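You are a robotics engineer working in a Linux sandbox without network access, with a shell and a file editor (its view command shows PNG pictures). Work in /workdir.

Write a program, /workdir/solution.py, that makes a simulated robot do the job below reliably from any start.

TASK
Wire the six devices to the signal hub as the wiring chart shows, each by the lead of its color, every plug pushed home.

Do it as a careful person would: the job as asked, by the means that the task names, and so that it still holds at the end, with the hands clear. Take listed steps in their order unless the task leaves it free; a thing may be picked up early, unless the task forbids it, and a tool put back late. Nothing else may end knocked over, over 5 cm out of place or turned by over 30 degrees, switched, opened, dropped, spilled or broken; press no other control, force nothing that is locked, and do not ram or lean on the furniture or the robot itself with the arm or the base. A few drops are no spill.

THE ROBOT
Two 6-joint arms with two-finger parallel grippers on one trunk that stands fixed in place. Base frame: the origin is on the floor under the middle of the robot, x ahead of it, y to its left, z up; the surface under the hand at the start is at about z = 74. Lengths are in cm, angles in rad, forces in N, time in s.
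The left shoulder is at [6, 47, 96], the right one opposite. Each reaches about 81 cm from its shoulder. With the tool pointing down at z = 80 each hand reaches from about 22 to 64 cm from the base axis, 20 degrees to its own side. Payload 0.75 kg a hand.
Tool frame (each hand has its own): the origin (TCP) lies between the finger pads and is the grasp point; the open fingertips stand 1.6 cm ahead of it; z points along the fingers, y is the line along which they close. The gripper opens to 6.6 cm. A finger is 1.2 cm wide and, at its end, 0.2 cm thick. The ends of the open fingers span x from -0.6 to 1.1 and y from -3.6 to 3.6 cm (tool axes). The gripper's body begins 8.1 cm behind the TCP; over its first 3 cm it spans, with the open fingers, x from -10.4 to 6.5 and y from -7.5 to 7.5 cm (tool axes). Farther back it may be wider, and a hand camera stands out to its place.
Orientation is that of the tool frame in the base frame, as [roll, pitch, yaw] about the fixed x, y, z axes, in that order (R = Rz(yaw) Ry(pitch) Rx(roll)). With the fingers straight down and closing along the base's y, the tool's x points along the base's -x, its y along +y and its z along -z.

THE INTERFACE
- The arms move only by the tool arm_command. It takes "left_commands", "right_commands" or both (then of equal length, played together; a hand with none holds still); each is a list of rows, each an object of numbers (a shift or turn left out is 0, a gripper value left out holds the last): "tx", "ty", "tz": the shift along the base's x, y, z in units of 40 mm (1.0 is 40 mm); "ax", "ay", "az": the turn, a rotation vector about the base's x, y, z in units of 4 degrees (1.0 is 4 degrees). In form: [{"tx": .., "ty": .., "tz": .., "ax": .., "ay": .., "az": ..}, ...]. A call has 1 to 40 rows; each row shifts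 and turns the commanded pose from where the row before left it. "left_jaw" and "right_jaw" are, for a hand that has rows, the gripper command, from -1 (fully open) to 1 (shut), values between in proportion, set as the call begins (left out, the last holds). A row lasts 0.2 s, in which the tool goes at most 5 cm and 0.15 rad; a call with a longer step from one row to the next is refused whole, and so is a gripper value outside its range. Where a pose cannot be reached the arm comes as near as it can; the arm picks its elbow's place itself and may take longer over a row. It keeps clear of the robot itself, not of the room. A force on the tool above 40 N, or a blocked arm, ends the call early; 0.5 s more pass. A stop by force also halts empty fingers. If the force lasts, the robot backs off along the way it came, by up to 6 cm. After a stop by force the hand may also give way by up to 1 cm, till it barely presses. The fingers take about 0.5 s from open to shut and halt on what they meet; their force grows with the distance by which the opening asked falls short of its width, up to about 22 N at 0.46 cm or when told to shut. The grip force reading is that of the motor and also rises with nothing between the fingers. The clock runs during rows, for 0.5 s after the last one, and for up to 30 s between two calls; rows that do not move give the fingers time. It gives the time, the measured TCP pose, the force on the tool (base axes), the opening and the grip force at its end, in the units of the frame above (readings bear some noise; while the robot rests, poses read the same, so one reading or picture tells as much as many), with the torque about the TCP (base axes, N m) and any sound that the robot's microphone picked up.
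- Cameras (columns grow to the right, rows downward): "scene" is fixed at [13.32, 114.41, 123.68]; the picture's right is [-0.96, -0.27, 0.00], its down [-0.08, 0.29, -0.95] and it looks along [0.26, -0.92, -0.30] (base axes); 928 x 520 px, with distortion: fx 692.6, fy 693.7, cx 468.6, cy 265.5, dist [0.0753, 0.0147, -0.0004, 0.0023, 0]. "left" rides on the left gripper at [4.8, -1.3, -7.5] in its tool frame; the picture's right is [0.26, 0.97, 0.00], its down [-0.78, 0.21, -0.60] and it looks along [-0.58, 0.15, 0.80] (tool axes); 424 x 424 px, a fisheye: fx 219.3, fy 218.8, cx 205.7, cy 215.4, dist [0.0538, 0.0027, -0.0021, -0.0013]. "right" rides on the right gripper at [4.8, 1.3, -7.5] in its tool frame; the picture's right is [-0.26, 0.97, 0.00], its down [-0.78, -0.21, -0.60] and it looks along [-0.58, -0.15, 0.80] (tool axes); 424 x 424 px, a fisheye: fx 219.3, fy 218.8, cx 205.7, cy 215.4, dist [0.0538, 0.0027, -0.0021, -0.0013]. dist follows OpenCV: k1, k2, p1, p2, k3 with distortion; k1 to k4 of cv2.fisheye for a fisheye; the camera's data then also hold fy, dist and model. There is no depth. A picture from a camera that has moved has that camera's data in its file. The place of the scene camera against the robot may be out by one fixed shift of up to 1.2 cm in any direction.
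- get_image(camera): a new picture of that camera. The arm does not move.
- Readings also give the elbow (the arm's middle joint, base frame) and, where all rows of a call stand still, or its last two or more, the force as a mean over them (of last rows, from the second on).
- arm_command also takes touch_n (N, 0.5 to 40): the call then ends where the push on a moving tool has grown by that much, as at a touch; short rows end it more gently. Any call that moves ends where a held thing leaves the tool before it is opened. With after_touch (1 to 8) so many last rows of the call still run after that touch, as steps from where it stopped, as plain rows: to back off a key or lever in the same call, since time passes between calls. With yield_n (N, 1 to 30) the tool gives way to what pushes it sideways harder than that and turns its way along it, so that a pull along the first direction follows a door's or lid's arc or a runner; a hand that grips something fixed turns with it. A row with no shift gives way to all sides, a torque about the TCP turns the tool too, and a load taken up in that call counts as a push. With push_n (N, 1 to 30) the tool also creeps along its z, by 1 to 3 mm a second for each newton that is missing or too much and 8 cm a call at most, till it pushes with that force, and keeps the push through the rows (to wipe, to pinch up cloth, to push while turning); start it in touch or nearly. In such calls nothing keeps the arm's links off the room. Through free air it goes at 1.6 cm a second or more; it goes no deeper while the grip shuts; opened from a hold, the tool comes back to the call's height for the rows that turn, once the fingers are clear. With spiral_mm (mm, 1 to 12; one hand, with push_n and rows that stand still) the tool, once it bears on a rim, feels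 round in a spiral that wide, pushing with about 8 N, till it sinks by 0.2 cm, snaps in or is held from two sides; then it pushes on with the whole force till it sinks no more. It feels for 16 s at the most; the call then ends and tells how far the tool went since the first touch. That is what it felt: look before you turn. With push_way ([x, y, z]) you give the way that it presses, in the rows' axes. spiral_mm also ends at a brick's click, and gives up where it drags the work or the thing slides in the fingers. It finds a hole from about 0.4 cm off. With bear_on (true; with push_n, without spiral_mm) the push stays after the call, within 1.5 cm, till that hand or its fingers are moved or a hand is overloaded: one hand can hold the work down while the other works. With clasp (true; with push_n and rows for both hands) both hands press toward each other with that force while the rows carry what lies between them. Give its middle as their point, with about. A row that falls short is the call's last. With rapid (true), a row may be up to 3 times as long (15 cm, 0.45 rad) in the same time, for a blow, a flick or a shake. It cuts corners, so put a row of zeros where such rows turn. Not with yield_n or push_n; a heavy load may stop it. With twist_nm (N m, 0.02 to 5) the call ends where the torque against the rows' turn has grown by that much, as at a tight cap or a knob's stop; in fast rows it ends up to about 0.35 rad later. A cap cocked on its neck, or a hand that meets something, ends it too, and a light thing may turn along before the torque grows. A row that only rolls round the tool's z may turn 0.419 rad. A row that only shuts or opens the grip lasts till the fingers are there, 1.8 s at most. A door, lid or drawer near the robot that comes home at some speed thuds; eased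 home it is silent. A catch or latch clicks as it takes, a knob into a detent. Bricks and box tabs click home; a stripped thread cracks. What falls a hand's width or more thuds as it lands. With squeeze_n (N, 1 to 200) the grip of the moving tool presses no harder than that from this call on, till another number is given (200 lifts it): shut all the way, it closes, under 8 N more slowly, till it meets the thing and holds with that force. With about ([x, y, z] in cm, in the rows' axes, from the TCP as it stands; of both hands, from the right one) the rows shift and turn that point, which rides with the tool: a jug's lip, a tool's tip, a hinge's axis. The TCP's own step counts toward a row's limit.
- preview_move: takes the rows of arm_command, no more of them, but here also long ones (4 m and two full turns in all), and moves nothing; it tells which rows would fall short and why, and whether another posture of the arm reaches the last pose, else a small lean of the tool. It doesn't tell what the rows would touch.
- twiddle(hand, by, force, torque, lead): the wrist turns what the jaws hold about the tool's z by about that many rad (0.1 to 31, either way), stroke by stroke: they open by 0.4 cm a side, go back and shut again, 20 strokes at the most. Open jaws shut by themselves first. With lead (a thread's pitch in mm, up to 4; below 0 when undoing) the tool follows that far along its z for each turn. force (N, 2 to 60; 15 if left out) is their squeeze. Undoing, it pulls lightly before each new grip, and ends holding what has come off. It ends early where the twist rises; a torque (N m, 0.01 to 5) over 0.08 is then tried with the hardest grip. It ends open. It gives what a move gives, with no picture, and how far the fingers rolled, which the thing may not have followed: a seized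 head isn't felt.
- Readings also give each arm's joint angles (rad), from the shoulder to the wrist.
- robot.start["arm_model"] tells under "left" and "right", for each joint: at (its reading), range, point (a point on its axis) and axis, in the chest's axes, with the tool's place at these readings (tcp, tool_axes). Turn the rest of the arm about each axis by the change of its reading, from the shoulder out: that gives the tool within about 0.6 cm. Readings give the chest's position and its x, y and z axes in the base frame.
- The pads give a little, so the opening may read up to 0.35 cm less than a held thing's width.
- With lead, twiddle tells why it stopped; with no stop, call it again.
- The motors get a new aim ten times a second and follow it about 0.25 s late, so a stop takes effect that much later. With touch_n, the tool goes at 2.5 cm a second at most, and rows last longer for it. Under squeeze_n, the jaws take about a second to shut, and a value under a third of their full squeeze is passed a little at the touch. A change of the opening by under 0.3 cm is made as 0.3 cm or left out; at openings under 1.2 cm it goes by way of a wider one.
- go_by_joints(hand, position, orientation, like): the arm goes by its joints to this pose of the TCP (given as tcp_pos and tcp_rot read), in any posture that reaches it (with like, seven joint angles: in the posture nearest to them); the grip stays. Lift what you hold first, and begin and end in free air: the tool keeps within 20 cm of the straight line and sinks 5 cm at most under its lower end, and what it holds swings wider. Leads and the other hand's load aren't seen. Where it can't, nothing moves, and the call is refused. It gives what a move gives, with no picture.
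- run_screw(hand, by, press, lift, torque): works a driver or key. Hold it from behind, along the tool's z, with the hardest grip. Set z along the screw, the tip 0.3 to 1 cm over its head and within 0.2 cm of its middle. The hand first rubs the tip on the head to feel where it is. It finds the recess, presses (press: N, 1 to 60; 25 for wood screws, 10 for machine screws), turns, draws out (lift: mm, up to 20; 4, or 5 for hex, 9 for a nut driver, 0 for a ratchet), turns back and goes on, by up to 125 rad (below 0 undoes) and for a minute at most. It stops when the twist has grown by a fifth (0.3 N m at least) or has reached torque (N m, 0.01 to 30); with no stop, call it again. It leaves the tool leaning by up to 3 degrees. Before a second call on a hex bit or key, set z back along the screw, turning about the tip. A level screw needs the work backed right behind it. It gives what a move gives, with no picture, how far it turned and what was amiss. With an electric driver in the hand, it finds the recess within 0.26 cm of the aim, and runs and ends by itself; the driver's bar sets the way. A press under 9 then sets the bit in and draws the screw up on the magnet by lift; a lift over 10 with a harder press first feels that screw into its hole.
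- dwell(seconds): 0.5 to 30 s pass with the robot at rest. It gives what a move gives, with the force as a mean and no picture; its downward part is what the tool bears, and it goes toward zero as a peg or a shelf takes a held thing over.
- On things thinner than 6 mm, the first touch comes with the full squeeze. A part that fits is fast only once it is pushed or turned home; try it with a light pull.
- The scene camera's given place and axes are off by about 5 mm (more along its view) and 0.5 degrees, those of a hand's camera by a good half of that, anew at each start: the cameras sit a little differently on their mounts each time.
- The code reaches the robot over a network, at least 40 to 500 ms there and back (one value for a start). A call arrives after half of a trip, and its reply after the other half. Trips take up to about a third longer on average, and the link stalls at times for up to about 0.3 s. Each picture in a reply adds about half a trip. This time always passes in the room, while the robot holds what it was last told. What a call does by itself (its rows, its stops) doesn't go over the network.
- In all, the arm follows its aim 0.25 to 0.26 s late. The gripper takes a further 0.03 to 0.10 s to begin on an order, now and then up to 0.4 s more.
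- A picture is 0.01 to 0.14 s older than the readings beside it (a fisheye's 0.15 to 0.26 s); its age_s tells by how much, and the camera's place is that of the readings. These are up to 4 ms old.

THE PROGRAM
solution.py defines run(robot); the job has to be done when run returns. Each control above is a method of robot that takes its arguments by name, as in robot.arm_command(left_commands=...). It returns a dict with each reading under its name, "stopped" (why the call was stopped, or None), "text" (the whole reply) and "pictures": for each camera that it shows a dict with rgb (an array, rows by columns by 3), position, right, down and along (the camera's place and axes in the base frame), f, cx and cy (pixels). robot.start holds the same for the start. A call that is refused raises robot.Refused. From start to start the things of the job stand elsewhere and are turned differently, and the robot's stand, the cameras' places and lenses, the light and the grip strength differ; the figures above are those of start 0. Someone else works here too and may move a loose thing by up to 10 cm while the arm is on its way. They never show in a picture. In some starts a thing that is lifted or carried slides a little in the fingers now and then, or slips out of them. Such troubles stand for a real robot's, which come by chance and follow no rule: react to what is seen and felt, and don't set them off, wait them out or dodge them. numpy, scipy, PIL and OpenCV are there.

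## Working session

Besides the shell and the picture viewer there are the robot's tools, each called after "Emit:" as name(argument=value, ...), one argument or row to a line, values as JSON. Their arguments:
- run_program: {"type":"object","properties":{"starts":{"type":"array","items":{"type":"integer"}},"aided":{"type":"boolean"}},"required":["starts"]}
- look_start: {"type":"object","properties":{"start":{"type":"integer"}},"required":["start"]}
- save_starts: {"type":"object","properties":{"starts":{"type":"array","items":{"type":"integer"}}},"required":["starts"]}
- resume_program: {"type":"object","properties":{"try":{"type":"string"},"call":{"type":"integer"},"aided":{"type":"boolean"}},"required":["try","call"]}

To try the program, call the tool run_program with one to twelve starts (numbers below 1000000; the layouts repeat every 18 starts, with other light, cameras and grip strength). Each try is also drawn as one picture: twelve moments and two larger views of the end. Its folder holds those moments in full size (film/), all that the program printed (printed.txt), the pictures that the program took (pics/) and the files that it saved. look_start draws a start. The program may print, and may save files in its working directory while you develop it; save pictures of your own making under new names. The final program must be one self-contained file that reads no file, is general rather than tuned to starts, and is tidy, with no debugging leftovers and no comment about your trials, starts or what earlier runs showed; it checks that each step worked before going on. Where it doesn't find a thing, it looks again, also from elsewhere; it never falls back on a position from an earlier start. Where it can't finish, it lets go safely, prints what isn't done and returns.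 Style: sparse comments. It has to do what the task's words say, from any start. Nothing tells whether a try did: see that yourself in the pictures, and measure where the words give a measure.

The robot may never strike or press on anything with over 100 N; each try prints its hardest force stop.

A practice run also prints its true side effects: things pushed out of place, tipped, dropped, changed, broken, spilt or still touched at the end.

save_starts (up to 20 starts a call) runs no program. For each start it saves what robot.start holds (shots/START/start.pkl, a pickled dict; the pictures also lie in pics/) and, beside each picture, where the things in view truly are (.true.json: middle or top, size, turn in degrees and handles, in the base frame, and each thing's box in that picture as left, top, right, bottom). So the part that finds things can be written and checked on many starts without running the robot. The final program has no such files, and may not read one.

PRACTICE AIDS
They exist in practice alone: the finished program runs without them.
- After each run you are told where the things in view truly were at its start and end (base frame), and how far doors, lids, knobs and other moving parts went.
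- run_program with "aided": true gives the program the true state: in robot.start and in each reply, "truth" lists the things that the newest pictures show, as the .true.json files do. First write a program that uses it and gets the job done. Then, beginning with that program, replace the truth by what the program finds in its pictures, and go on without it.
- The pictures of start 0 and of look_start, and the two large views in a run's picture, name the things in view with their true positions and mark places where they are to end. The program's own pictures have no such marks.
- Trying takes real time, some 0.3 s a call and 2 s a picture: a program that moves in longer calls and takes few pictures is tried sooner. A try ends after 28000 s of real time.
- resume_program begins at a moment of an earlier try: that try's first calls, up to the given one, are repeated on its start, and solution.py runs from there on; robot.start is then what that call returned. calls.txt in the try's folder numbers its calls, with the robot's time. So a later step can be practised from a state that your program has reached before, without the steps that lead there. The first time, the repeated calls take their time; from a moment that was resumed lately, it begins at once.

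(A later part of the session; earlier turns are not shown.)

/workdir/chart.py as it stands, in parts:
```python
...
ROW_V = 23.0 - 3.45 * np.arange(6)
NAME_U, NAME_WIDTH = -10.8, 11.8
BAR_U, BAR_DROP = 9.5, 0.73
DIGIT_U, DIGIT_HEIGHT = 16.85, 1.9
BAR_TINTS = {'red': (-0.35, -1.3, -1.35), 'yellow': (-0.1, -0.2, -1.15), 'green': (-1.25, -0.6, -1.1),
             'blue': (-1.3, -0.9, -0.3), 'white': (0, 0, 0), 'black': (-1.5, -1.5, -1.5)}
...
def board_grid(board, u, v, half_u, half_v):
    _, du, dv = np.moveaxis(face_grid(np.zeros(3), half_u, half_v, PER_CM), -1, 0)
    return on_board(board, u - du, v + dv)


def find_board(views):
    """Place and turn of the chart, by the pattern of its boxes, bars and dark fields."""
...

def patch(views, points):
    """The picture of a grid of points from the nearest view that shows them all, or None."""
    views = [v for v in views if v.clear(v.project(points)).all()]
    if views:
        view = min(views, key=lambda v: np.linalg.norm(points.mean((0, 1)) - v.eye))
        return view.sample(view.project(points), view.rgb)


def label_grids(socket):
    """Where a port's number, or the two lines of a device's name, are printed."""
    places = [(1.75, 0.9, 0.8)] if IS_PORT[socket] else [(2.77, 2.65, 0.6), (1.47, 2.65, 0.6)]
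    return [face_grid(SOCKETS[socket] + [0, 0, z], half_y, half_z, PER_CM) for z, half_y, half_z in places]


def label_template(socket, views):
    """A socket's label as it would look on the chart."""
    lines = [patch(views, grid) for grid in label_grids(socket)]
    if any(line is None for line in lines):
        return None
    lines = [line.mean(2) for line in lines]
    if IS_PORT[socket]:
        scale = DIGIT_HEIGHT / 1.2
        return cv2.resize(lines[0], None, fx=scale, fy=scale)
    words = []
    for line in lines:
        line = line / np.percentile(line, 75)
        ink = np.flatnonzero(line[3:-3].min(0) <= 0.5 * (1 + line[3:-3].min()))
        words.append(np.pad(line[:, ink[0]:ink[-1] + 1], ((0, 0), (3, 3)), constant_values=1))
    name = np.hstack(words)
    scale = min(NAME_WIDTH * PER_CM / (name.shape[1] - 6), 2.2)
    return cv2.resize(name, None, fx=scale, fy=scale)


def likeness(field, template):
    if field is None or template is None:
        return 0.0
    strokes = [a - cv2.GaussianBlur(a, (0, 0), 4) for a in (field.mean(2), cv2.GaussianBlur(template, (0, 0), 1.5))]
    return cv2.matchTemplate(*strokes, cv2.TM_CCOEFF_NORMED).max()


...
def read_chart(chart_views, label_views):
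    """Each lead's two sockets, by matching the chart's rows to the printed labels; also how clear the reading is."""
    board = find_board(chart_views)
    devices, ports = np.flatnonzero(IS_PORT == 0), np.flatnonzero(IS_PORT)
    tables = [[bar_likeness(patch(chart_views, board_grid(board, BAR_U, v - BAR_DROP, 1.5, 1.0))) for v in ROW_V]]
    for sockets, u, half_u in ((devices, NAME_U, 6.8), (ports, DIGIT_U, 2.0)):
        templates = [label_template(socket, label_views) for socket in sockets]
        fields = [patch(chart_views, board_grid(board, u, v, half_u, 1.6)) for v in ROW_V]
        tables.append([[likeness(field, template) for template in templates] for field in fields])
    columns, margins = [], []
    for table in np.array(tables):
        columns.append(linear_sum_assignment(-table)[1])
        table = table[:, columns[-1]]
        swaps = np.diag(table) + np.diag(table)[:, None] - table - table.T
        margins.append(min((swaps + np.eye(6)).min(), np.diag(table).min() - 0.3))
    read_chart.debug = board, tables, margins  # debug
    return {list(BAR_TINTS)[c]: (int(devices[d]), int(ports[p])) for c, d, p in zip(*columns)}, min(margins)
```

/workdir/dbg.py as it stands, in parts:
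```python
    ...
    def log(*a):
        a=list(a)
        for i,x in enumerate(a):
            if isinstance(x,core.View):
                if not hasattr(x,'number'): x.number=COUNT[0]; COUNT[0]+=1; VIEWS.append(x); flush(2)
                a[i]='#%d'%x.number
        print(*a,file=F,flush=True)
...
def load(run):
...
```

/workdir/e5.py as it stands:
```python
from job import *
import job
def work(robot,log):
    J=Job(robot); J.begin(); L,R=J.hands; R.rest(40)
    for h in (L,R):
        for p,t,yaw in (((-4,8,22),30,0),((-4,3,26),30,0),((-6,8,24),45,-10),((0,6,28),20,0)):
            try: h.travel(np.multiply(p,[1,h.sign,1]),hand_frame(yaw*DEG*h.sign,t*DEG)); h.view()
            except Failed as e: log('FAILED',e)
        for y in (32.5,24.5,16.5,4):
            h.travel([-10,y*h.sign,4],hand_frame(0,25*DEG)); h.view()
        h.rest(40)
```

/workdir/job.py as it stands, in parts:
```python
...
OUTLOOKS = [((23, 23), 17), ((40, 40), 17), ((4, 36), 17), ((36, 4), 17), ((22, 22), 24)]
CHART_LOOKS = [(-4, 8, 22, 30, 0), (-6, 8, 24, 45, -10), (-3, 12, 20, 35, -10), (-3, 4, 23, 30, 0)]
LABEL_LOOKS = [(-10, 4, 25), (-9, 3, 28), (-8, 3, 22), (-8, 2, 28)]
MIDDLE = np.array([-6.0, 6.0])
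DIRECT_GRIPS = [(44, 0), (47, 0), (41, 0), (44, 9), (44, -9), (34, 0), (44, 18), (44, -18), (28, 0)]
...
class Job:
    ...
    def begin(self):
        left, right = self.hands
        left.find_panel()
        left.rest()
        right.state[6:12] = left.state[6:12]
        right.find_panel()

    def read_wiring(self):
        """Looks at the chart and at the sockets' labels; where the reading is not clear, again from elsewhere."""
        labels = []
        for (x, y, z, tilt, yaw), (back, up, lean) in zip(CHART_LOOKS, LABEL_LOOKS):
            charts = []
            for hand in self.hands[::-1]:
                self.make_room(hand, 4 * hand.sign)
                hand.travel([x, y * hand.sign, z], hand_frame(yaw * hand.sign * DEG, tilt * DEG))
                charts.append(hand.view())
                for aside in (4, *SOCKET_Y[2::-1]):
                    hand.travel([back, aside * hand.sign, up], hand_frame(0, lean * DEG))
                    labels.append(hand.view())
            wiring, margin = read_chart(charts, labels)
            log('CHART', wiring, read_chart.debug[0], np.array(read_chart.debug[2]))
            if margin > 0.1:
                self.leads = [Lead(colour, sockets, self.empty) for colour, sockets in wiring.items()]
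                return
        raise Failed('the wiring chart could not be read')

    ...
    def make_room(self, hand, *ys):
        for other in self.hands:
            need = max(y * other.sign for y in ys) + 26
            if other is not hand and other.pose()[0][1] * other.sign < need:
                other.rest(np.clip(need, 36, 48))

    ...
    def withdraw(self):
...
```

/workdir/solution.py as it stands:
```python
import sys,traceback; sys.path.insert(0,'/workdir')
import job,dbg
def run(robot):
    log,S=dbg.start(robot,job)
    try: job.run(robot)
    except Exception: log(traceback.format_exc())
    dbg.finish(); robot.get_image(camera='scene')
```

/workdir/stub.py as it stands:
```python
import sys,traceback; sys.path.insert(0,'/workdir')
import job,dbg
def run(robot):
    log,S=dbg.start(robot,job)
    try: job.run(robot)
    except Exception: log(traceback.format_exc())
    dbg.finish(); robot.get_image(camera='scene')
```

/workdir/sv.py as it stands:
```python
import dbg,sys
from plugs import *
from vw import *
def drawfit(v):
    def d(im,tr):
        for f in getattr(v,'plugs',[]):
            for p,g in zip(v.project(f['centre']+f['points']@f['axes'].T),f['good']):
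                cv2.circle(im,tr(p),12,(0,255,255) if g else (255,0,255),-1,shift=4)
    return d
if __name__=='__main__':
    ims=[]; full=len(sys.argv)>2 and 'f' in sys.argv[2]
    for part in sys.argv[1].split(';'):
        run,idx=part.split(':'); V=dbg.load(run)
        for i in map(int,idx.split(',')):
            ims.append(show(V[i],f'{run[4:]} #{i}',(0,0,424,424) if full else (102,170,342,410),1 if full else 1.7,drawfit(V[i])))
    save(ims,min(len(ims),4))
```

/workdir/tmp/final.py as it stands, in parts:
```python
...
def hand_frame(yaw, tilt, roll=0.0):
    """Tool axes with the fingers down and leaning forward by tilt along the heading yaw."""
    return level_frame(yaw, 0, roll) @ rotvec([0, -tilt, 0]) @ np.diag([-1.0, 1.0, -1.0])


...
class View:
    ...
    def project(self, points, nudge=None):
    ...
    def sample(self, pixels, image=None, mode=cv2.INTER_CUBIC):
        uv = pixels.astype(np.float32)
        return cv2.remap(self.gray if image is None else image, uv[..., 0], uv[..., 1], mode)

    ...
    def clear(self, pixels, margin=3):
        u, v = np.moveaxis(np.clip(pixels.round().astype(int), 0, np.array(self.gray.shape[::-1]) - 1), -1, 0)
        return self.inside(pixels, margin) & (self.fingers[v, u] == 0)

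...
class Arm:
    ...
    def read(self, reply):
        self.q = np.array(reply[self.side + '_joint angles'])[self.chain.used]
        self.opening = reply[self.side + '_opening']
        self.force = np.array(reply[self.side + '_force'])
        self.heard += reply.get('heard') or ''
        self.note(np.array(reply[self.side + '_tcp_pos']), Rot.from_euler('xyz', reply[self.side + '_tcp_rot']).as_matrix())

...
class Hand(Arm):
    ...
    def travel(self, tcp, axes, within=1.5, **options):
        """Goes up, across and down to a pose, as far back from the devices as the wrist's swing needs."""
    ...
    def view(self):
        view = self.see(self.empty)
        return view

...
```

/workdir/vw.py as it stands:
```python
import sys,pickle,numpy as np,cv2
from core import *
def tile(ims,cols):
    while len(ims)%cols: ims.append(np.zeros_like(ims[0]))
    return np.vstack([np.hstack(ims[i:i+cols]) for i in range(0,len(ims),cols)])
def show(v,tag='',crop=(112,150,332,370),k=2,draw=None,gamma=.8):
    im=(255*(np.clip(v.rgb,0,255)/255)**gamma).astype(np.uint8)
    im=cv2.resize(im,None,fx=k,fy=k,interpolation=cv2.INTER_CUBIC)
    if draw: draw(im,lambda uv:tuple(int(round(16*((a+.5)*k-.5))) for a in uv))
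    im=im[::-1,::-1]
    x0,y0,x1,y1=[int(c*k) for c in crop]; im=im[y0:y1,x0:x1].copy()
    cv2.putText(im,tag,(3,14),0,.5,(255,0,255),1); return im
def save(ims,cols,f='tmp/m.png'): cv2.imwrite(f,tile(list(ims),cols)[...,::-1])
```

```bash
cd /workdir; ./rep.sh 023; cat runs/023_start17/log.txt | cut -c1-170; grep -h firm runs/023_start12/log.txt
```

```text
--- runs/023_start11
chart 0.38 0.55 0.25; r white(-13,-0)>park@44 ^-11,-38 lay[-11.-47.5]; l red(-3,22)>2@44 ^-12,4 sp* ok; l red(-13,4)>4@44 sp* ok; r black(-5,-22)>5@44 ^-12,11 sp sp* ok; l black(-12,9)>1@44 sp p14* ok; l yellow(-5,-3)>park@44/-9 ^-11,16 lay[-11.25.5]; l blue(-16,31)>10@34/18 lay[-11.,-2.] ^-10,9; r blue(-11,8)>8@44 ^-12,-22 sp* ok; r blue(-13,-23)>10@44 sp sp !! the plug has slid in the fingers lay[-11.,-24.]; r blue(-10,-24)>10@44 p14* ok; r white(-11,-48)>9@44/18 ^-12,-2 sp sp !! the plug has slid in the fingers lay[-11.,-17.]; l yellow(-11,25)>0@44 sp* ok; l yellow(-13,13)>3@44 sp* ok; r white(-11,-17)>9@44 sp* ok; r white(-12,-3)>6@44 sp !! the plug has slid in the fingers lay[-13.,-1.]; r white(-13,-0)>6@44 sp* ok; r green(-14,-29)>7@34 ^-12,-28 sp* ok; r green(-13,-28)>11@44 p8* ok; 0:-0.06/1.00; 1:-0.04/1.00; 2:-0.04/1.00; 3:0.08/1.00; 4:0.09/1.00; 5:0.17/0.35 again True; 11:-0.18/1.00; 10:-0.12/1.00; 9:-0.02/1.00; 8:0.06/1.00; 7:0.03/1.00; 6:0.05/0.92; END set()
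--- runs/023_start12
chart 0.57 0.58 0.31; r white(-5,2)>park@44 ^-11,-36 lay[-11.-45.5]; l red(-11,14)>4@44 sp* ok; l red(-11,22)>2@44 sp* ok; r black(-7,-15)>5@44 ^-12,11 sp* ok; l black(-13,10)>1@44 sp* ok; l yellow(-12,-2)>park@44 ^-11,4 lay[-11.12.5]; r white(-10,-45)>9@44/18 ^-12,-2 sp* ok; r white(-13,-3)>6@44/-9 sp sp* ok; r green(-9,-35)>11@44/-18 sp* ok; r green(-9,-27)>7@44 sp* ok; l blue(-5,31)>park@44 ^-11,48 lay[-11.39.5]; l yellow(-11,12)>0@44 ^-16,24 sp* ok; l yellow(-17,24)>3@34/18 sp* ok; l blue(-11,39)>10@44 lay[-15.,1.] ^-14,9; r blue(-14,8)>8@44 ^-10,-22 sp* ok; r blue(-11,-21)>10@44 sp* ok; 0:-0.06/1.00; 1:-0.00/1.00; 2:-0.01/1.00; 3:0.09/1.00; 4:0.10/1.00; 5:0.15/0.42 again True; 11:-0.06/1.00; 10:-0.12/1.00; 9:-0.04/0.91; 8:0.01/1.00; 7:0.12/1.00; 6:0.26/1.00 again True; END set()
--- runs/023_start16
chart 0.57 0.59 0.26; r white(-3,10)>park@44/18 ^-11,-40 lay[-11.-48.5]; l red(-4,6)>4@44 sp* ok; l red(-9,15)>2@44 sp* ok; l blue(-6,32)>park@44 ^-11,36 lay[-11.44.5]; l yellow(-7,-2)>0@44 ^-12,20 sp p8* ok; l yellow(-13,20)>3@44/9 sp p8* ok; r black(-10,-24)>5@44 ^-14,9 sp* ok; l black(-15,10)>1@44 sp* ok; l blue(-13,36)>10@34 lay[-12.,-1.] ^-14,11; r blue(-12,-1)>10@44 ^-12,-10 sp* ok; r blue(-13,-11)>8@44 sp* ok; r white(-11,-49)>9@44/18 ^-12,-2 sp* ok; r white(-13,-3)>6@44 sp sp sp sp* ok; r green(-3,-32)>7@41 ^-12,-28 sp sp* ok; r green(-14,-28)>11@44 p8* ok; 0:-0.04/1.00; 1:-0.10/1.00; 2:-0.05/1.00; 3:0.09/1.00; 4:0.07/1.00; 5:0.15/0.33 again True; 11:-0.04/0.98; 10:-0.08/1.00; 9:-0.01/0.91; 8:0.02/1.00; 7:0.04/1.00; 6:0.26/1.00 again True; END set()
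--- runs/023_start17
chart 0.46 0.53 -0.3; chart WRONG 0.46 0.49 -0.3; chart WRONG 0.44 0.55 -0.3; END {0, 1, 2, 3, 4, 5, 6, 7, 8, 9, 10, 11}
   go left [-13.  10.  11.] miss 0.47 [-1.03  0.82  1.77] [ 1. -3.  3.]  
panel [ 0.17  0.02  0.05  0.17 -0.94 -0.86] [-1.3   3.52  0.   -0.    0.   -0.02] #0
   go left [-17.  23.  17.] miss 0.53 [-0.22  1.09  0.98] [ 2. -5. -2.]  
   go right [-13. -10.  11.] miss 0.84 [-1.11  0.72  1.8 ] [0. 2. 3.]  
panel [-0.16  0.02 -0.01  0.42  0.29  1.07] [ 0.81  2.95 -0.04  0.   -0.   -0.04] #1
   go right [-4. -8. 22.] miss 0.90 [-0.42  1.12  0.91] [-9. -9. -3.]  
   see [8, 9, 10] 12 True [-0.43  0.42 -0.15 -0.1   0.82  0.33] 1.0 #2
   go right [-10.  -4.   4.] miss 0.56 [-0.52  0.77  1.25] [1. 1. 4.]  
   see [6, 7, 8] 16 True [ 0.01 -0.08  0.09 -0.28  0.13 -0.02] 1.3 #3
   go right [-10.  -16.5   4. ] miss 0.28 [-0.58  0.53  1.17] [ 4.  7. -4.]  
   see [9] 16 True [ 0.02  0.08 -0.01 -0.13 -0.07 -0.01] 0.9 #4
   go right [-10.  -24.5   4. ] miss 0.32 [-0.61  0.38  1.06] [ 6.  4. -4.]  
   see [10] 16 True [ 0.04  0.01  0.01 -0.04 -0.08  0.07] 0.5 #5
   go right [-10.  -32.5   4. ] miss 0.25 [-0.54  0.26  0.8 ] [ 5.  5. -5.]  
   see [11] 11 True [ 0.04  0.06 -0.02  0.01  0.09 -0.03] 0.7 #6
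   go left [-4.  8. 22.] miss 1.11 [-0.42  1.39  0.95] [-11.  15.  -4.]  
   see [2, 1, 3] 14 True [ 0.39  0.34  0.13 -0.17 -1.    0.26] 1.0 #7
   go left [-6.    8.04 21.18] miss 0.37 [-0.44  1.34  1.02] [ 10. -15.   3.]  
   go left [-10.   4.   4.] miss 0.73 [-0.44  1.04  1.26] [-5. 10.  2.]  
   see [3, 4, 5] 12 True [ 0.28 -0.13  0.24 -0.21 -0.01 -0.03] 2.7 #8
   go left [-10.   16.5   4. ] miss 0.31 [-0.53  0.75  1.26] [ 6. -8. -3.]  
   see [2] 11 True [ 0.06 -0.   -0.03  0.13  0.02  0.15] 0.8 #9
   go left [-10.   24.5   4. ] miss 0.56 [-0.56  0.59  1.21] [ 5. -6. -3.]  
   see [1] 14 True [ 0.07 -0.03  0.03  0.03 -0.07  0.09] 0.8 #10
   go left [-10.   32.5   4. ] miss 0.25 [-0.58  0.45  1.09] [ 6. -6. -4.]  
   see [0] 8 True [ 0.1  -0.02  0.08 -0.02 -0.06  0.16] 1.2 #11
CHART {'yellow': (0, 3), 'black': (1, 5), 'red': (2, 4), 'white': (9, 6), 'blue': (10, 8), 'green': (11, 7)} [14.78 -4.03 -0.05] [ 0.46  0.53 -0.3 ]
   go right [-6. -8. 24.] miss 0.77 [-0.72  0.78  1.05] [-6. -7. -1.]  
   see [3, 4, 6, 7, 8, 9, 10] 0 True [-0.02 -0.11 -0.11  0.08  0.17 -0.03] 1.5 #12
   go right [-9. -4.  3.] miss 0.59 [-0.63  0.73  1.35] [-4. -7.  2.]  
   see [6, 7, 8] 18 True [ 0.03  0.    0.16 -0.01  0.08  0.18] 1.5 #13
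   go right [ -9.  -16.5   3. ] miss 0.27 [-0.75  0.48  1.34] [ 6.  6. -5.]  
   see [9] 16 True [ 0.01  0.08  0.   -0.04 -0.01 -0.01] 0.8 #14
   go right [ -9.  -24.5   3. ] miss 0.25 [-0.84  0.33  1.3 ] [ 6.  5. -5.]  
   see [10] 16 True [-0.06  0.06 -0.02  0.05  0.07  0.05] 0.9 #15
   go right [ -9.  -32.5   3. ] miss 0.15 [-0.87  0.19  1.12] [ 5.  2. -4.]  
   see [11] 12 True [-0.    0.01 -0.02 -0.03 -0.02 -0.01] 0.2 #16
   go left [-6.  8. 24.] miss 1.21 [-0.67  0.99  1.08] [-7. 11. -2.]  
   see [1, 2, 3, 4, 5, 6, 7, 8] 3 True [-0.06 -0.04 -0.27  0.12  0.21 -0.32] 2.7 #17
   go left [-9.  4.  3.] miss 0.74 [-0.52  1.    1.32] [-3.  7.  2.]  
   see [3, 4, 5] 15 True [ 0.03  0.12  0.03  0.12  0.11 -0.03] 1.3 #18
   go left [-9.  16.5  3. ] miss 0.41 [-0.62  0.71  1.36] [ 7. -8. -5.]  
   see [2] 13 True [ 0.   -0.05 -0.02  0.   -0.01  0.06] 0.5 #19
   go left [-9.  24.5  3. ] miss 0.45 [-0.71  0.53  1.35] [ 6. -6. -3.]  
   see [1] 15 True [-0.01 -0.06  0.02 -0.15 -0.02  0.2 ] 1.0 #20
   go left [-9.  32.5  3. ] miss 0.38 [-0.8   0.4   1.31] [ 5. -5. -4.]  
   see [0] 10 True [ 0.02 -0.02  0.02 -0.01 -0.01  0.03] 0.4 #21
CHART {'yellow': (0, 3), 'black': (1, 4), 'red': (2, 5), 'white': (9, 6), 'blue': (10, 8), 'green': (11, 7)} [14.61 -4.02 -0.04] [ 0.46  0.49 -0.3 ]
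   go right [ -6. -12.  20.] miss 0.82 [-0.5   0.77  0.84] [-6. -7. -2.]  
   go right [ -3. -12.  20.] miss 0.30 [-0.45  0.78  0.75] [-9. -6. -3.]  
   see [7, 8, 9, 10, 11] 19 True [-0.1   0.03 -0.07 -0.14 -0.19 -0.05] 1.2 #22
   go right [ -6.   -11.73  19.98] miss 0.15 [-0.48  0.78  0.82] [8. 7. 1.]  
   go right [-8. -4.  3.] miss 0.59 [-0.44  0.79  1.14] [-6. -9.  2.]  
   see [6, 7, 8] 15 True [ 0.03 -0.1   0.07 -0.07  0.19  0.12] 1.4 #23
   go right [ -8.  -16.5   3. ] miss 0.44 [-0.47  0.55  1.03] [ 6.  7. -5.]  
   see [9] 14 True [ 0.02  0.03 -0.01 -0.07 -0.07 -0.1 ] 0.6 #24
   go right [ -8.  -24.5   3. ] miss 0.22 [-0.47  0.41  0.89] [ 7.  5. -5.]  
   see [10] 13 True [ 0.    0.05 -0.05 -0.05  0.07  0.08] 0.9 #25
   go right [ -8.  -32.5   3. ] miss 0.23 [-0.38  0.3   0.62] [ 6.  3. -4.]  
   see [11] 11 True [ 0.08 -0.02  0.09 -0.03 -0.13 -0.1 ] 1.4 #26
   go left [-6. 12. 20.] miss 1.10 [-0.48  0.97  0.94] [-7.  8. -2.]  
   go left [-3. 12. 20.] miss 0.41 [-0.44  1.    0.87] [-8. 10. -3.]  
   see [0, 1, 2, 3, 4, 5] 23 True [-0.07 -0.02 -0.12  0.1  -0.25 -0.01] 1.4 #27
   go left [-6.   11.71 19.79] miss 0.44 [-0.47  0.98  0.93] [  9. -10.   1.]  
   go left [-8.  4.  3.] miss 0.62 [-0.37  1.11  1.16] [-8. 13.  2.]  
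   see [3, 4, 5] 11 True [0.02 0.2  0.05 0.15 0.28 0.06] 2.2 #28
   go left [-8.01  4.59  5.  ] miss 0.32 [-0.36  1.17  1.14] [ 3. -4. -4.]  
   go left [-8.  16.5  3. ] miss 0.79 [-0.42  0.77  1.15] [  8. -10.  -3.]  
   see [2] 12 True [ 0.02 -0.1  -0.01  0.03 -0.04  0.05] 1.0 #29
   go left [-8.  24.5  3. ] miss 0.30 [-0.44  0.61  1.06] [ 6. -6. -3.]  
   see [1] 11 True [ 0.06 -0.05  0.06  0.01 -0.07  0.06] 1.1 #30
   go left [-8.  32.5  3. ] miss 0.34 [-0.42  0.49  0.9 ] [ 6. -5. -4.]  
   see [0] 8 True [ 0.03  0.    0.02 -0.03 -0.04  0.07] 0.5 #31
CHART {'yellow': (0, 3), 'black': (1, 4), 'red': (2, 5), 'white': (9, 6), 'blue': (10, 8), 'green': (11, 7)} [14.69 -4.01 -0.04] [ 0.44  0.55 -0.3 ]
   go right [-6. -4. 23.] miss 0.97 [-0.46  1.2   0.96] [-7. -9. -4.]  
   go right [-3. -4. 23.] miss 0.19 [-0.43  1.23  0.9 ] [ -9. -11.  -4.]  
   see [2, 9, 10] 0 True [-0.    0.01 -0.05 -0.08  0.03 -0.03] 0.6 #32
   go right [-6.   -3.99 22.9 ] miss 0.11 [-0.45  1.2   0.96] [10. 12.  2.]  
   go right [-8. -4.  5.] miss 0.44 [-0.57  0.77  1.25] [1. 1. 4.]  
   go right [-8. -4.  2.] miss 0.20 [-0.61  0.71  1.31] [-4. -5.  3.]  
   see [6, 7, 8] 17 True [-0.09 -0.01  0.03 -0.01  0.27  0.07] 1.3 #33
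   go right [-8.05 -4.05  5.  ] miss 0.21 [-0.57  0.76  1.26] [ 0.  1. -4.]  
   go right [ -8.  -16.5   5. ] miss 0.36 [-0.67  0.52  1.23] [ 6.  6. -4.]  
   go right [ -8.  -16.5   2. ] miss 0.36 [-0.78  0.45  1.36] [-1.  0.  2.]  
   see [9] 12 True [ 0.    0.01  0.12 -0.02 -0.13  0.04] 1.2 #34
   go right [ -8.2  -16.69   5.  ] miss 0.17 [-0.68  0.52  1.24] [-0. -0. -5.]  
   go right [ -8.  -24.5   5. ] miss 0.48 [-0.7   0.38  1.13] [ 3.  3. -5.]  
   go right [ -8.  -24.5   2. ] miss 0.34 [-0.92  0.3   1.36] [1. 2. 4.]  
   see [10] 14 True [-0.05  0.07  0.02  0.08  0.01 -0.09] 0.9 #35
   go right [ -7.9  -24.53   5.  ] miss 0.28 [-0.75  0.37  1.18] [-2.  1. -6.]  
   go right [ -8.  -32.5   5. ] miss 0.17 [-0.64  0.23  0.88] [ 5.  4. -3.]  
   go right [ -8.  -32.5   2. ] miss 0.26 [-1.01  0.18  1.27] [1. 0. 3.]  
   see [11] 12 True [-0.01 -0.04 -0.02  0.08  0.04 -0.1 ] 0.6 #36
   go right [ -8.16 -32.49   5.  ] miss 0.21 [-0.7   0.25  0.95] [ 0. -0. -4.]  
   go right [-17. -30.  17.] miss 0.60 [-0.16  0.93  0.53] [ 1. -0. -5.]  
   go left [-17.  30.  17.] miss 0.47 [-0.19  1.04  0.81] [-0.  1. -5.]  
END {0, 1, 2, 3, 4, 5, 6, 7, 8, 9, 10, 11}
   firm 18 [ 0.01 -0.03  0.  ] [-20.  15.   3.] 
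   firm 26 [ 0.01 -0.07 -0.01] [-24.  16.   5.] 
   firm 18 [ 0.02 -0.03 -0.01] [-20.  10.   3.] 
   firm 26 [ 0.02 -0.04 -0.02] [-11.  -5.  -6.] 
   firm 18 [ 0.    0.02 -0.01] [-19. -14.   5.] 
   firm 26 [ 0.01  0.04 -0.01] [-23. -15.   2.] 
   firm 18 [ 0.02 -0.03 -0.01] [-20.   6.   3.] 
   firm 26 [ 0.06 -0.04  0.04] [-24.   6.   4.] 
   firm 18 [ 0.02  0.02 -0.01] [-22. -10.   4.] 
   firm 26 [ 0.03  0.03 -0.01] [-24.  -8.  -1.] 
   firm 18 [ 0.    0.02 -0.01] [-18. -11.   3.] 
   firm 26 [ 0.01  0.03 -0.02] [-19.  -6.   2.] 
   firm 18 [ 0.11  0.03 -0.02] [-19.  -2.   0.] 
   firm 26 [0.2  0.07 0.02] [-26.  -1.  -4.] 
   firm 18 [ 0.01  0.02 -0.02] [-21. -14.   4.] 
   firm 26 [-0.    0.03 -0.03] [-10.   8.  -8.] 
   firm 18 [ 0.09 -0.01 -0.  ] [-17.   5.  -0.] 
   firm 26 [ 0.14 -0.05  0.07] [-21.   2.  -3.] 
   firm 18 [ 0.03 -0.05 -0.01] [-28.  19.   7.] 
   firm 18 [ 0.01  0.03 -0.01] [-18. -11.   3.] 
   firm 26 [ 0.01  0.06 -0.06] [-23. -12.   2.] 
   firm 18 [ 0.13 -0.01  0.01] [-15.  -3.   0.] 
   firm 26 [0.16 0.   0.01] [-18.  -3. -10.] 
   firm 18 [ 0.02 -0.06  0.02] [-20.  17.   0.] 
   firm 26 [ 0.04 -0.1   0.03] [-9. -5. -8.] 
   firm 18 [ 0.03  0.02 -0.01] [-16. -12.   0.] 
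   firm 26 [ 0.04  0.06 -0.02] [-21. -13.   0.] 
```

```bash
cd /workdir && cp tmp/final.py old/final_v1.py; rm -f tmp/m.png; python3 sv.py "023_start17:2,7,12,17,22,27,32,3" f
```

```text
(no output)
```

View /workdir/tmp/m.png

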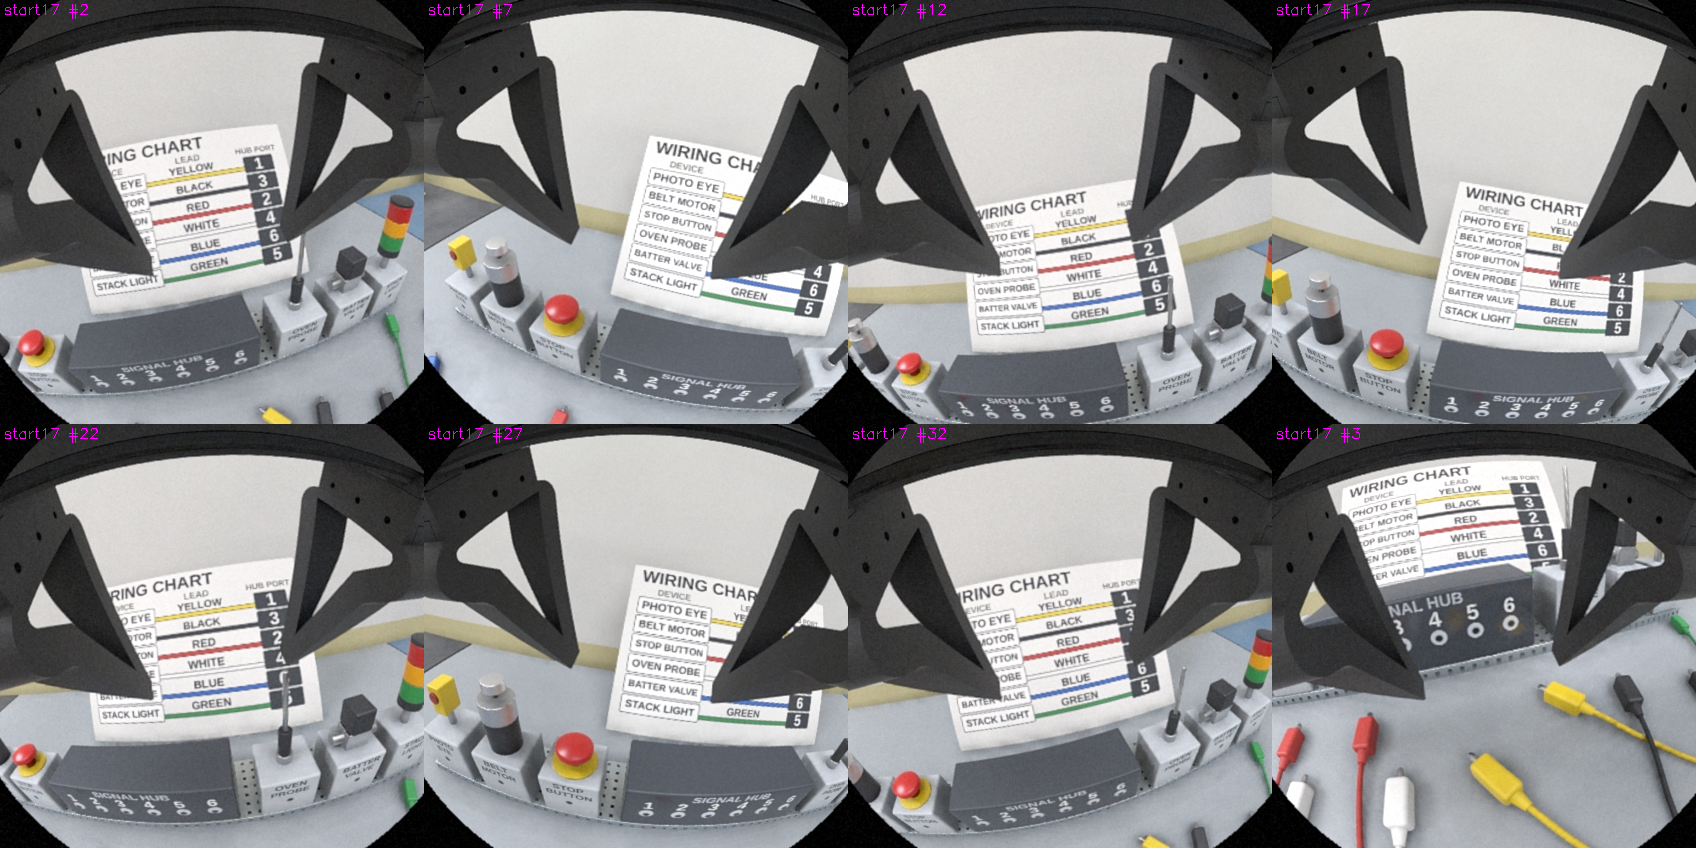

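```bash
cd /workdir && cat > ed.py <<'E'
def sub(f,a,b):
    s=open(f).read(); assert s.count(a)==1,(f,a,s.count(a)); open(f,'w').write(s.replace(a,b))
def between(f,a,b,new):
    s=open(f).read(); assert s.count(a)==1,(f,a,s.count(a)); i=s.index(a); j=s.index(b,i+1) if b else len(s); open(f,'w').write(s[:i]+new+s[j:])
E
python3 - <<'E'
from ed import *
between('chart.py','def patch(views','def label_grids','''def patches(views, points):
    """Pictures of a grid of points from the views that show them all, the nearest first."""
    views = sorted(views, key=lambda v: np.linalg.norm(points.mean((0, 1)) - v.eye))
    return [v.sample(v.project(points), v.rgb) for v in views if v.clear(v.project(points)).all()]


''')
sub('chart.py',"""    lines = [patch(views, grid) for grid in label_grids(socket)]
    if any(line is None for line in lines):
        return None
    lines = [line.mean(2) for line in lines]
""","""    lines = [patches(views, grid) for grid in label_grids(socket)]
    if not all(lines):
        return None
    lines = [line[0].mean(2) for line in lines]
""")
between('chart.py','def likeness(','    columns, margins','''def text_likeness(field, templates):
    def strokes(image):
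        return image - cv2.GaussianBlur(image, (0, 0), 4)

    return [0 if t is None else cv2.matchTemplate(strokes(field.mean(2)), strokes(cv2.GaussianBlur(t, (0, 0), 1.5)),
                                                  cv2.TM_CCOEFF_NORMED).max() for t in templates]


def bar_likeness(field, tints):
    shades = np.log(np.maximum(field, 0).mean(1) + 8)
    shades -= np.percentile(shades, 90, axis=0)
    middle = shades[len(shades) // 2 - 2:len(shades) // 2 + 3].mean(0)
    return np.exp(-np.linalg.norm(middle - np.array(tints), axis=1))


def read_chart(chart_views, label_views):
    """Each lead's two sockets, by matching the chart's rows to the printed labels; also how clear the reading is."""
    board = find_board(chart_views)
    devices, ports = np.flatnonzero(IS_PORT == 0), np.flatnonzero(IS_PORT)

    def column(likeness, models, u, drop, *size):
        rows = [patches(chart_views, board_grid(board, u, v - drop, *size)) for v in ROW_V]
        return [np.mean([likeness(field, models) for field in fields] or [np.zeros(6)], 0) for fields in rows]

    tables = [column(bar_likeness, list(BAR_TINTS.values()), BAR_U, BAR_DROP, 1.5, 1.0),
              column(text_likeness, [label_template(s, label_views) for s in devices], NAME_U, 0, 6.8, 1.6),
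              column(text_likeness, [label_template(s, label_views) for s in ports], DIGIT_U, 0, 2.0, 1.6)]
''')
between('job.py','CHART_LOOKS = ','MIDDLE =','''CHART_LOOKS = [(8, 13), (4, 18), (10, 22)]
LABEL_LOOKS = [(-10, 4, 25), (-9, 3, 28), (-8, 3, 22)]
''')
between('job.py','        labels = []\n','            wiring, margin','''        charts, labels = [], []
        for asides, (back, up, tilt) in zip(CHART_LOOKS, LABEL_LOOKS):
            for hand in self.hands[::-1]:
                self.make_room(hand, 4 * hand.sign)
                for aside in asides[::-1]:
                    hand.travel([-5, aside * hand.sign, 22], hand_frame(0, 32 * DEG))
                    charts.append(hand.view())
                for aside in (4, *SOCKET_Y[2::-1]):
                    hand.travel([back, aside * hand.sign, up], hand_frame(0, tilt * DEG))
                    labels.append(hand.view())
''')
sub('job.py','read_chart(charts, labels)','read_chart(charts[-8:], labels)')
open('e5.py','w').write('''from job import *
import job
def work(robot,log):
    J=Job(robot); J.begin(); J.read_wiring(); J.withdraw()
''')
E
python3 - <<'E'
import dbg
from chart import *
V=dbg.load('023_start17'); L=[V[i] for i in (3,4,5,6,8,9,10,11)]
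for C in ((2,7),(2,7,12,17),(2,7,12,17,22,27,32)):
    print(read_chart([V[i] for i in C],L),read_chart.debug[2])
E
sed 's/import job,dbg/import job,dbg,e5/; s/job.run(robot)/e5.work(robot,log)/' stub.py > solution.py; cat solution.py; grep -n -B12 -A12 "has slid" runs/023_start11/log.txt | cut -c1-150
```

```text
({'yellow': (0, 3), 'black': (1, 5), 'red': (2, 4), 'white': (9, 6), 'blue': (10, 8), 'green': (11, 7)}, -0.3) [0.4599240246531546, 0.5334819674491882, -0.3]
({'yellow': (0, 3), 'black': (1, 5), 'red': (2, 4), 'white': (9, 6), 'blue': (10, 8), 'green': (11, 7)}, 0.2529032230377197) [0.460978149351468, 0.5142123818397522, 0.2529032230377197]
({'yellow': (0, 3), 'black': (1, 5), 'red': (2, 4), 'white': (9, 6), 'blue': (10, 8), 'green': (11, 7)}, 0.2465410828590393) [0.4519662739985358, 0.5180514574050903, 0.2465410828590393]
import sys,traceback; sys.path.insert(0,'/workdir')
import job,dbg,e5
def run(robot):
    log,S=dbg.start(robot,job)
    try: e5.work(robot,log)
    except Exception: log(traceback.format_exc())
    dbg.finish(); robot.get_image(camera='scene')
399-   tip [-0.83 -0.32 -0.27]
400-   go right [ -3.81 -24.49   1.18] miss 0.20 [-2.07  0.48  2.52] [-3. -3.  4.]  snap
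401-   tip [-0.66 -0.09  0.01]
402-   push 0 [-0.03 -0.08 -0.1 ] [-6. -2.  3.]  
403-   push 2 [ 0.07  0.08 -0.25] [-12.  -5.   5.]  
404-   spiral [ 0.75  0.45 -0.17] [-20.  -1.   7.] 527.3  
405-   push 8 [ 1.13  0.42 -0.11] [-29.  -4.  12.]  
406-   push 14 [1.48 0.39 0.19] [-20.   1.  -1.]  
407-   spiral [1.7  0.3  0.31] [-13.  -0.  -3.] 547.0  
408-   go right [ -4.64 -24.1    1.39] miss 2.93 [-2.01  0.57  2.47] [ 6.  3. -6.]  
409-   see [9, 11] 18 True [ 0.01  0.03 -0.03 -0.02  0.32 -0.04] 1.1 #86
410-   hold 0.14 35 [ 0.53 -0.02 -1.2 ] [-0.01  2.4  -0.53] 0
411:FAILED the plug has slid in the fingers
412-   lay spot (-3.8800000000000003, array([-11., -24.]), -0.2617993877991494)
413-   go right [ -6.   -25.46   5.  ] miss 2.53 [-1.93  0.59  2.42] [ 5.  2. -7.]  
414-   go right [-11.56 -23.84   5.  ] miss 2.33 [-1.51  0.75  2.35] [ 3.  2. -4.]  
415-   go right [-11.56 -23.84  -0.46] miss 0.53 [-1.69  0.72  2.61] [-3. -3.  4.]  
416-   see [] 9 True [ 0.04 -0.02  0.04 -0.05 -0.08 -0.05] 0.6 #87
417-   go right [-11.56 -23.84  -2.46] miss 0.70 [-1.76  0.74  2.7 ] [-9. -6. 17.]  
418-   go right [-12.55 -23.55   1.6 ] miss 0.24 [-1.61  0.74  2.54] [ 4.  2. -7.]  
419-   go right [-12.55 -23.75   5.  ] miss 0.25 [-1.5   0.74  2.38] [ 4.  4. -5.]  
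420-   go right [-17. -23.  17.] miss 0.42 [-0.21  1.03  0.79] [-1. -0. -4.]  
421-   see [0] 0 False [ 0.01  0.01  0.01  0.04 -0.06  0.01] 0.3 #88
422-   see [9, 10, 11] 0 True [ 0.03  0.01 -0.01  0.01 -0.05  0.05] 0.4 #89
423-SURVEY 2 yel(-11,25,2|1.0) yel(-12,15,-13|1.0) blu(-11,-24,-30|1.0) gre(-13,-29,-1|1.0) gre(-14,-37,-2|1.0) whi(-12,-39,17|1.0) whi(-11,-48,10|1.0
--
496-   tip [-0.7   0.05 -0.02]
497-   push 0 [-0.29  0.11  0.06] [-13.  -7.   9.]  
498-   push 2 [0.05 0.13 0.01] [-14.  -6.   8.]  
499-   spiral [ 0.2   0.15 -0.16] [-20.   0.   8.] 657.0  
500-   push 8 [ 0.77  0.08 -0.51] [-34. -10.  10.]  
501-   push 14 [ 0.81  0.11 -0.56] [-36.  -8.   0.]  
502-   spiral [ 0.82  0.11 -0.49] [-14.   4.   2.] 676.9  
503-   push 8 [ 0.86  0.15 -0.57] [-28.  -4.  -1.]  
504-   go right [ -5.17 -16.38   0.73] miss 3.62 [-1.67  0.59  2.23] [ 7.  4. -5.]  
505-   go right [ -5.17 -16.38   0.73] miss 0.41 [-1.66  0.59  2.26] [ 2.  2. -0.]  
506-   see [] 23 True [ 0.07 -0.07  0.11 -0.23 -0.14 -0.17] 1.8 #104
507-   hold 0.60 35 [ 0.25  0.03 -1.29] [-0.    2.31  0.22] 0
508:FAILED the plug has slid in the fingers
509-   lay spot (-3.8800000000000003, array([-11., -17.]), -0.25481807079117214)
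510-   go right [ -6.   -16.39   5.  ] miss 0.35 [-1.49  0.6   2.07] [ 5.  5. -6.]  
511-   go right [-11.29 -16.95   5.  ] miss 0.38 [-1.29  0.83  2.22] [ 6.  5. -5.]  
512-   go right [-11.29 -16.95  -0.36] miss 0.11 [-1.43  0.79  2.42] [-3. -3.  4.]  
513-   see [] 8 True [0.04 0.02 0.02 0.08 0.1  0.03] 0.7 #105
514-   go right [-11.29 -16.95  -2.36] miss 0.31 [-1.48  0.78  2.48] [-4. -4.  8.]  
515-   go right [-12.27 -16.71   1.8 ] miss 0.55 [-1.36  0.81  2.35] [ 4.  5. -6.]  
516-   go left [-17.  23.  17.] miss 0.27 [-0.16  1.06  0.95] [-4.  6. -2.]  snap
517-   go right [-12.58 -17.02   5.  ] miss 0.29 [-1.28  0.83  2.23] [ 2.  2. -5.]  
518-   go right [-17. -23.  17.] miss 0.36 [-0.22  1.03  0.81] [ 1.  2. -4.]  
519-   see [0] 0 False [ 0.02  0.01  0.02  0.06 -0.1   0.  ] 0.5 #106
520-   see [9, 11] 0 True [ 0.03  0.01  0.01  0.02 -0.1   0.06] 0.5 #107
--
660-   hold 0.91 3 [ 0.79 -0.02 -1.11] [-0.   -0.12  0.08] 0
661-   tip [-1.53  0.18 -0.06]
662-   go right [-3.94 -1.68  1.11] miss 0.12 [-1.07  0.76  1.73] [-6. -8.  3.]  snap
663-   see [] 23 True [-0.04  0.07 -0.01  0.02  0.03  0.1 ] 1.8 #137
664-   hold 0.96 3 [ 0.72 -0.02 -1.12] [ 0.   -0.53 -0.28] 0
665-   tip [-0.65  0.08 -0.08]
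666-   push 0 [-0.3   0.17  0.01] [-12. -11.   5.]  
667-   push 2 [-0.29  0.22 -0.05] [-18. -16.   9.]  
668-   spiral [1.19 0.84 0.75] [-2. -2.  1.] 859.4  it sank and bears again, or is held fro 
669-   go right [-5.   -1.21  2.26] miss 0.34 [-0.82  0.69  1.4 ] [ 7.  8. -4.]  
670-   see [] 22 True [ 0.02 -0.01 -0.   -0.   -0.02 -0.07] 0.3 #138
671-   hold 0.45 35 [ 0.72 -0.02 -1.12] [ 0.   -0.53 -0.28] 0
672:FAILED the plug has slid in the fingers
673-   lay spot (-3.66833260589568, array([-13.,  -1.]), 0.2617993877991494)
674-   go right [-6. -1.  5.] miss 0.17 [-0.79  0.73  1.37] [ 6.  8. -6.]  
675-   go right [-13.69  -1.17   5.  ] miss 0.36 [-1.21  0.61  1.79] [ 4.  9. -3.]  
676-   go right [-13.69  -1.17  -0.51] miss 0.30 [-1.41  0.57  2.04] [-2. -4.  3.]  
677-   see [] 1 False [ 0.01 -0.01  0.04 -0.07 -0.09 -0.02] 0.6 #139
678-   go right [-13.69  -1.17  -2.51] miss 1.27 [-1.46  0.57  2.08] [-5. -9. 13.]  
679-   go right [-14.38  -1.09   2.59] miss 0.59 [-1.33  0.6   1.94] [ 3.  6. -6.]  
680-   go left [-17.  23.  17.] miss 0.38 [-0.17  1.07  0.96] [-5.  6. -2.]  snap
681-   go right [-14.56  -1.28   5.  ] miss 0.32 [-1.22  0.62  1.81] [ 0. -1. -6.]  
682-   go right [-17. -23.  17.] miss 0.79 [-0.23  1.04  0.81] [ 5.  5. -0.]  
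683-   see [] 0 False [0. 0. 0. 0. 0. 0.] 0.0 #140
684-   see [11] 0 False [ 0.02  0.02  0.02  0.02 -0.11  0.08] 0.5 #141
```

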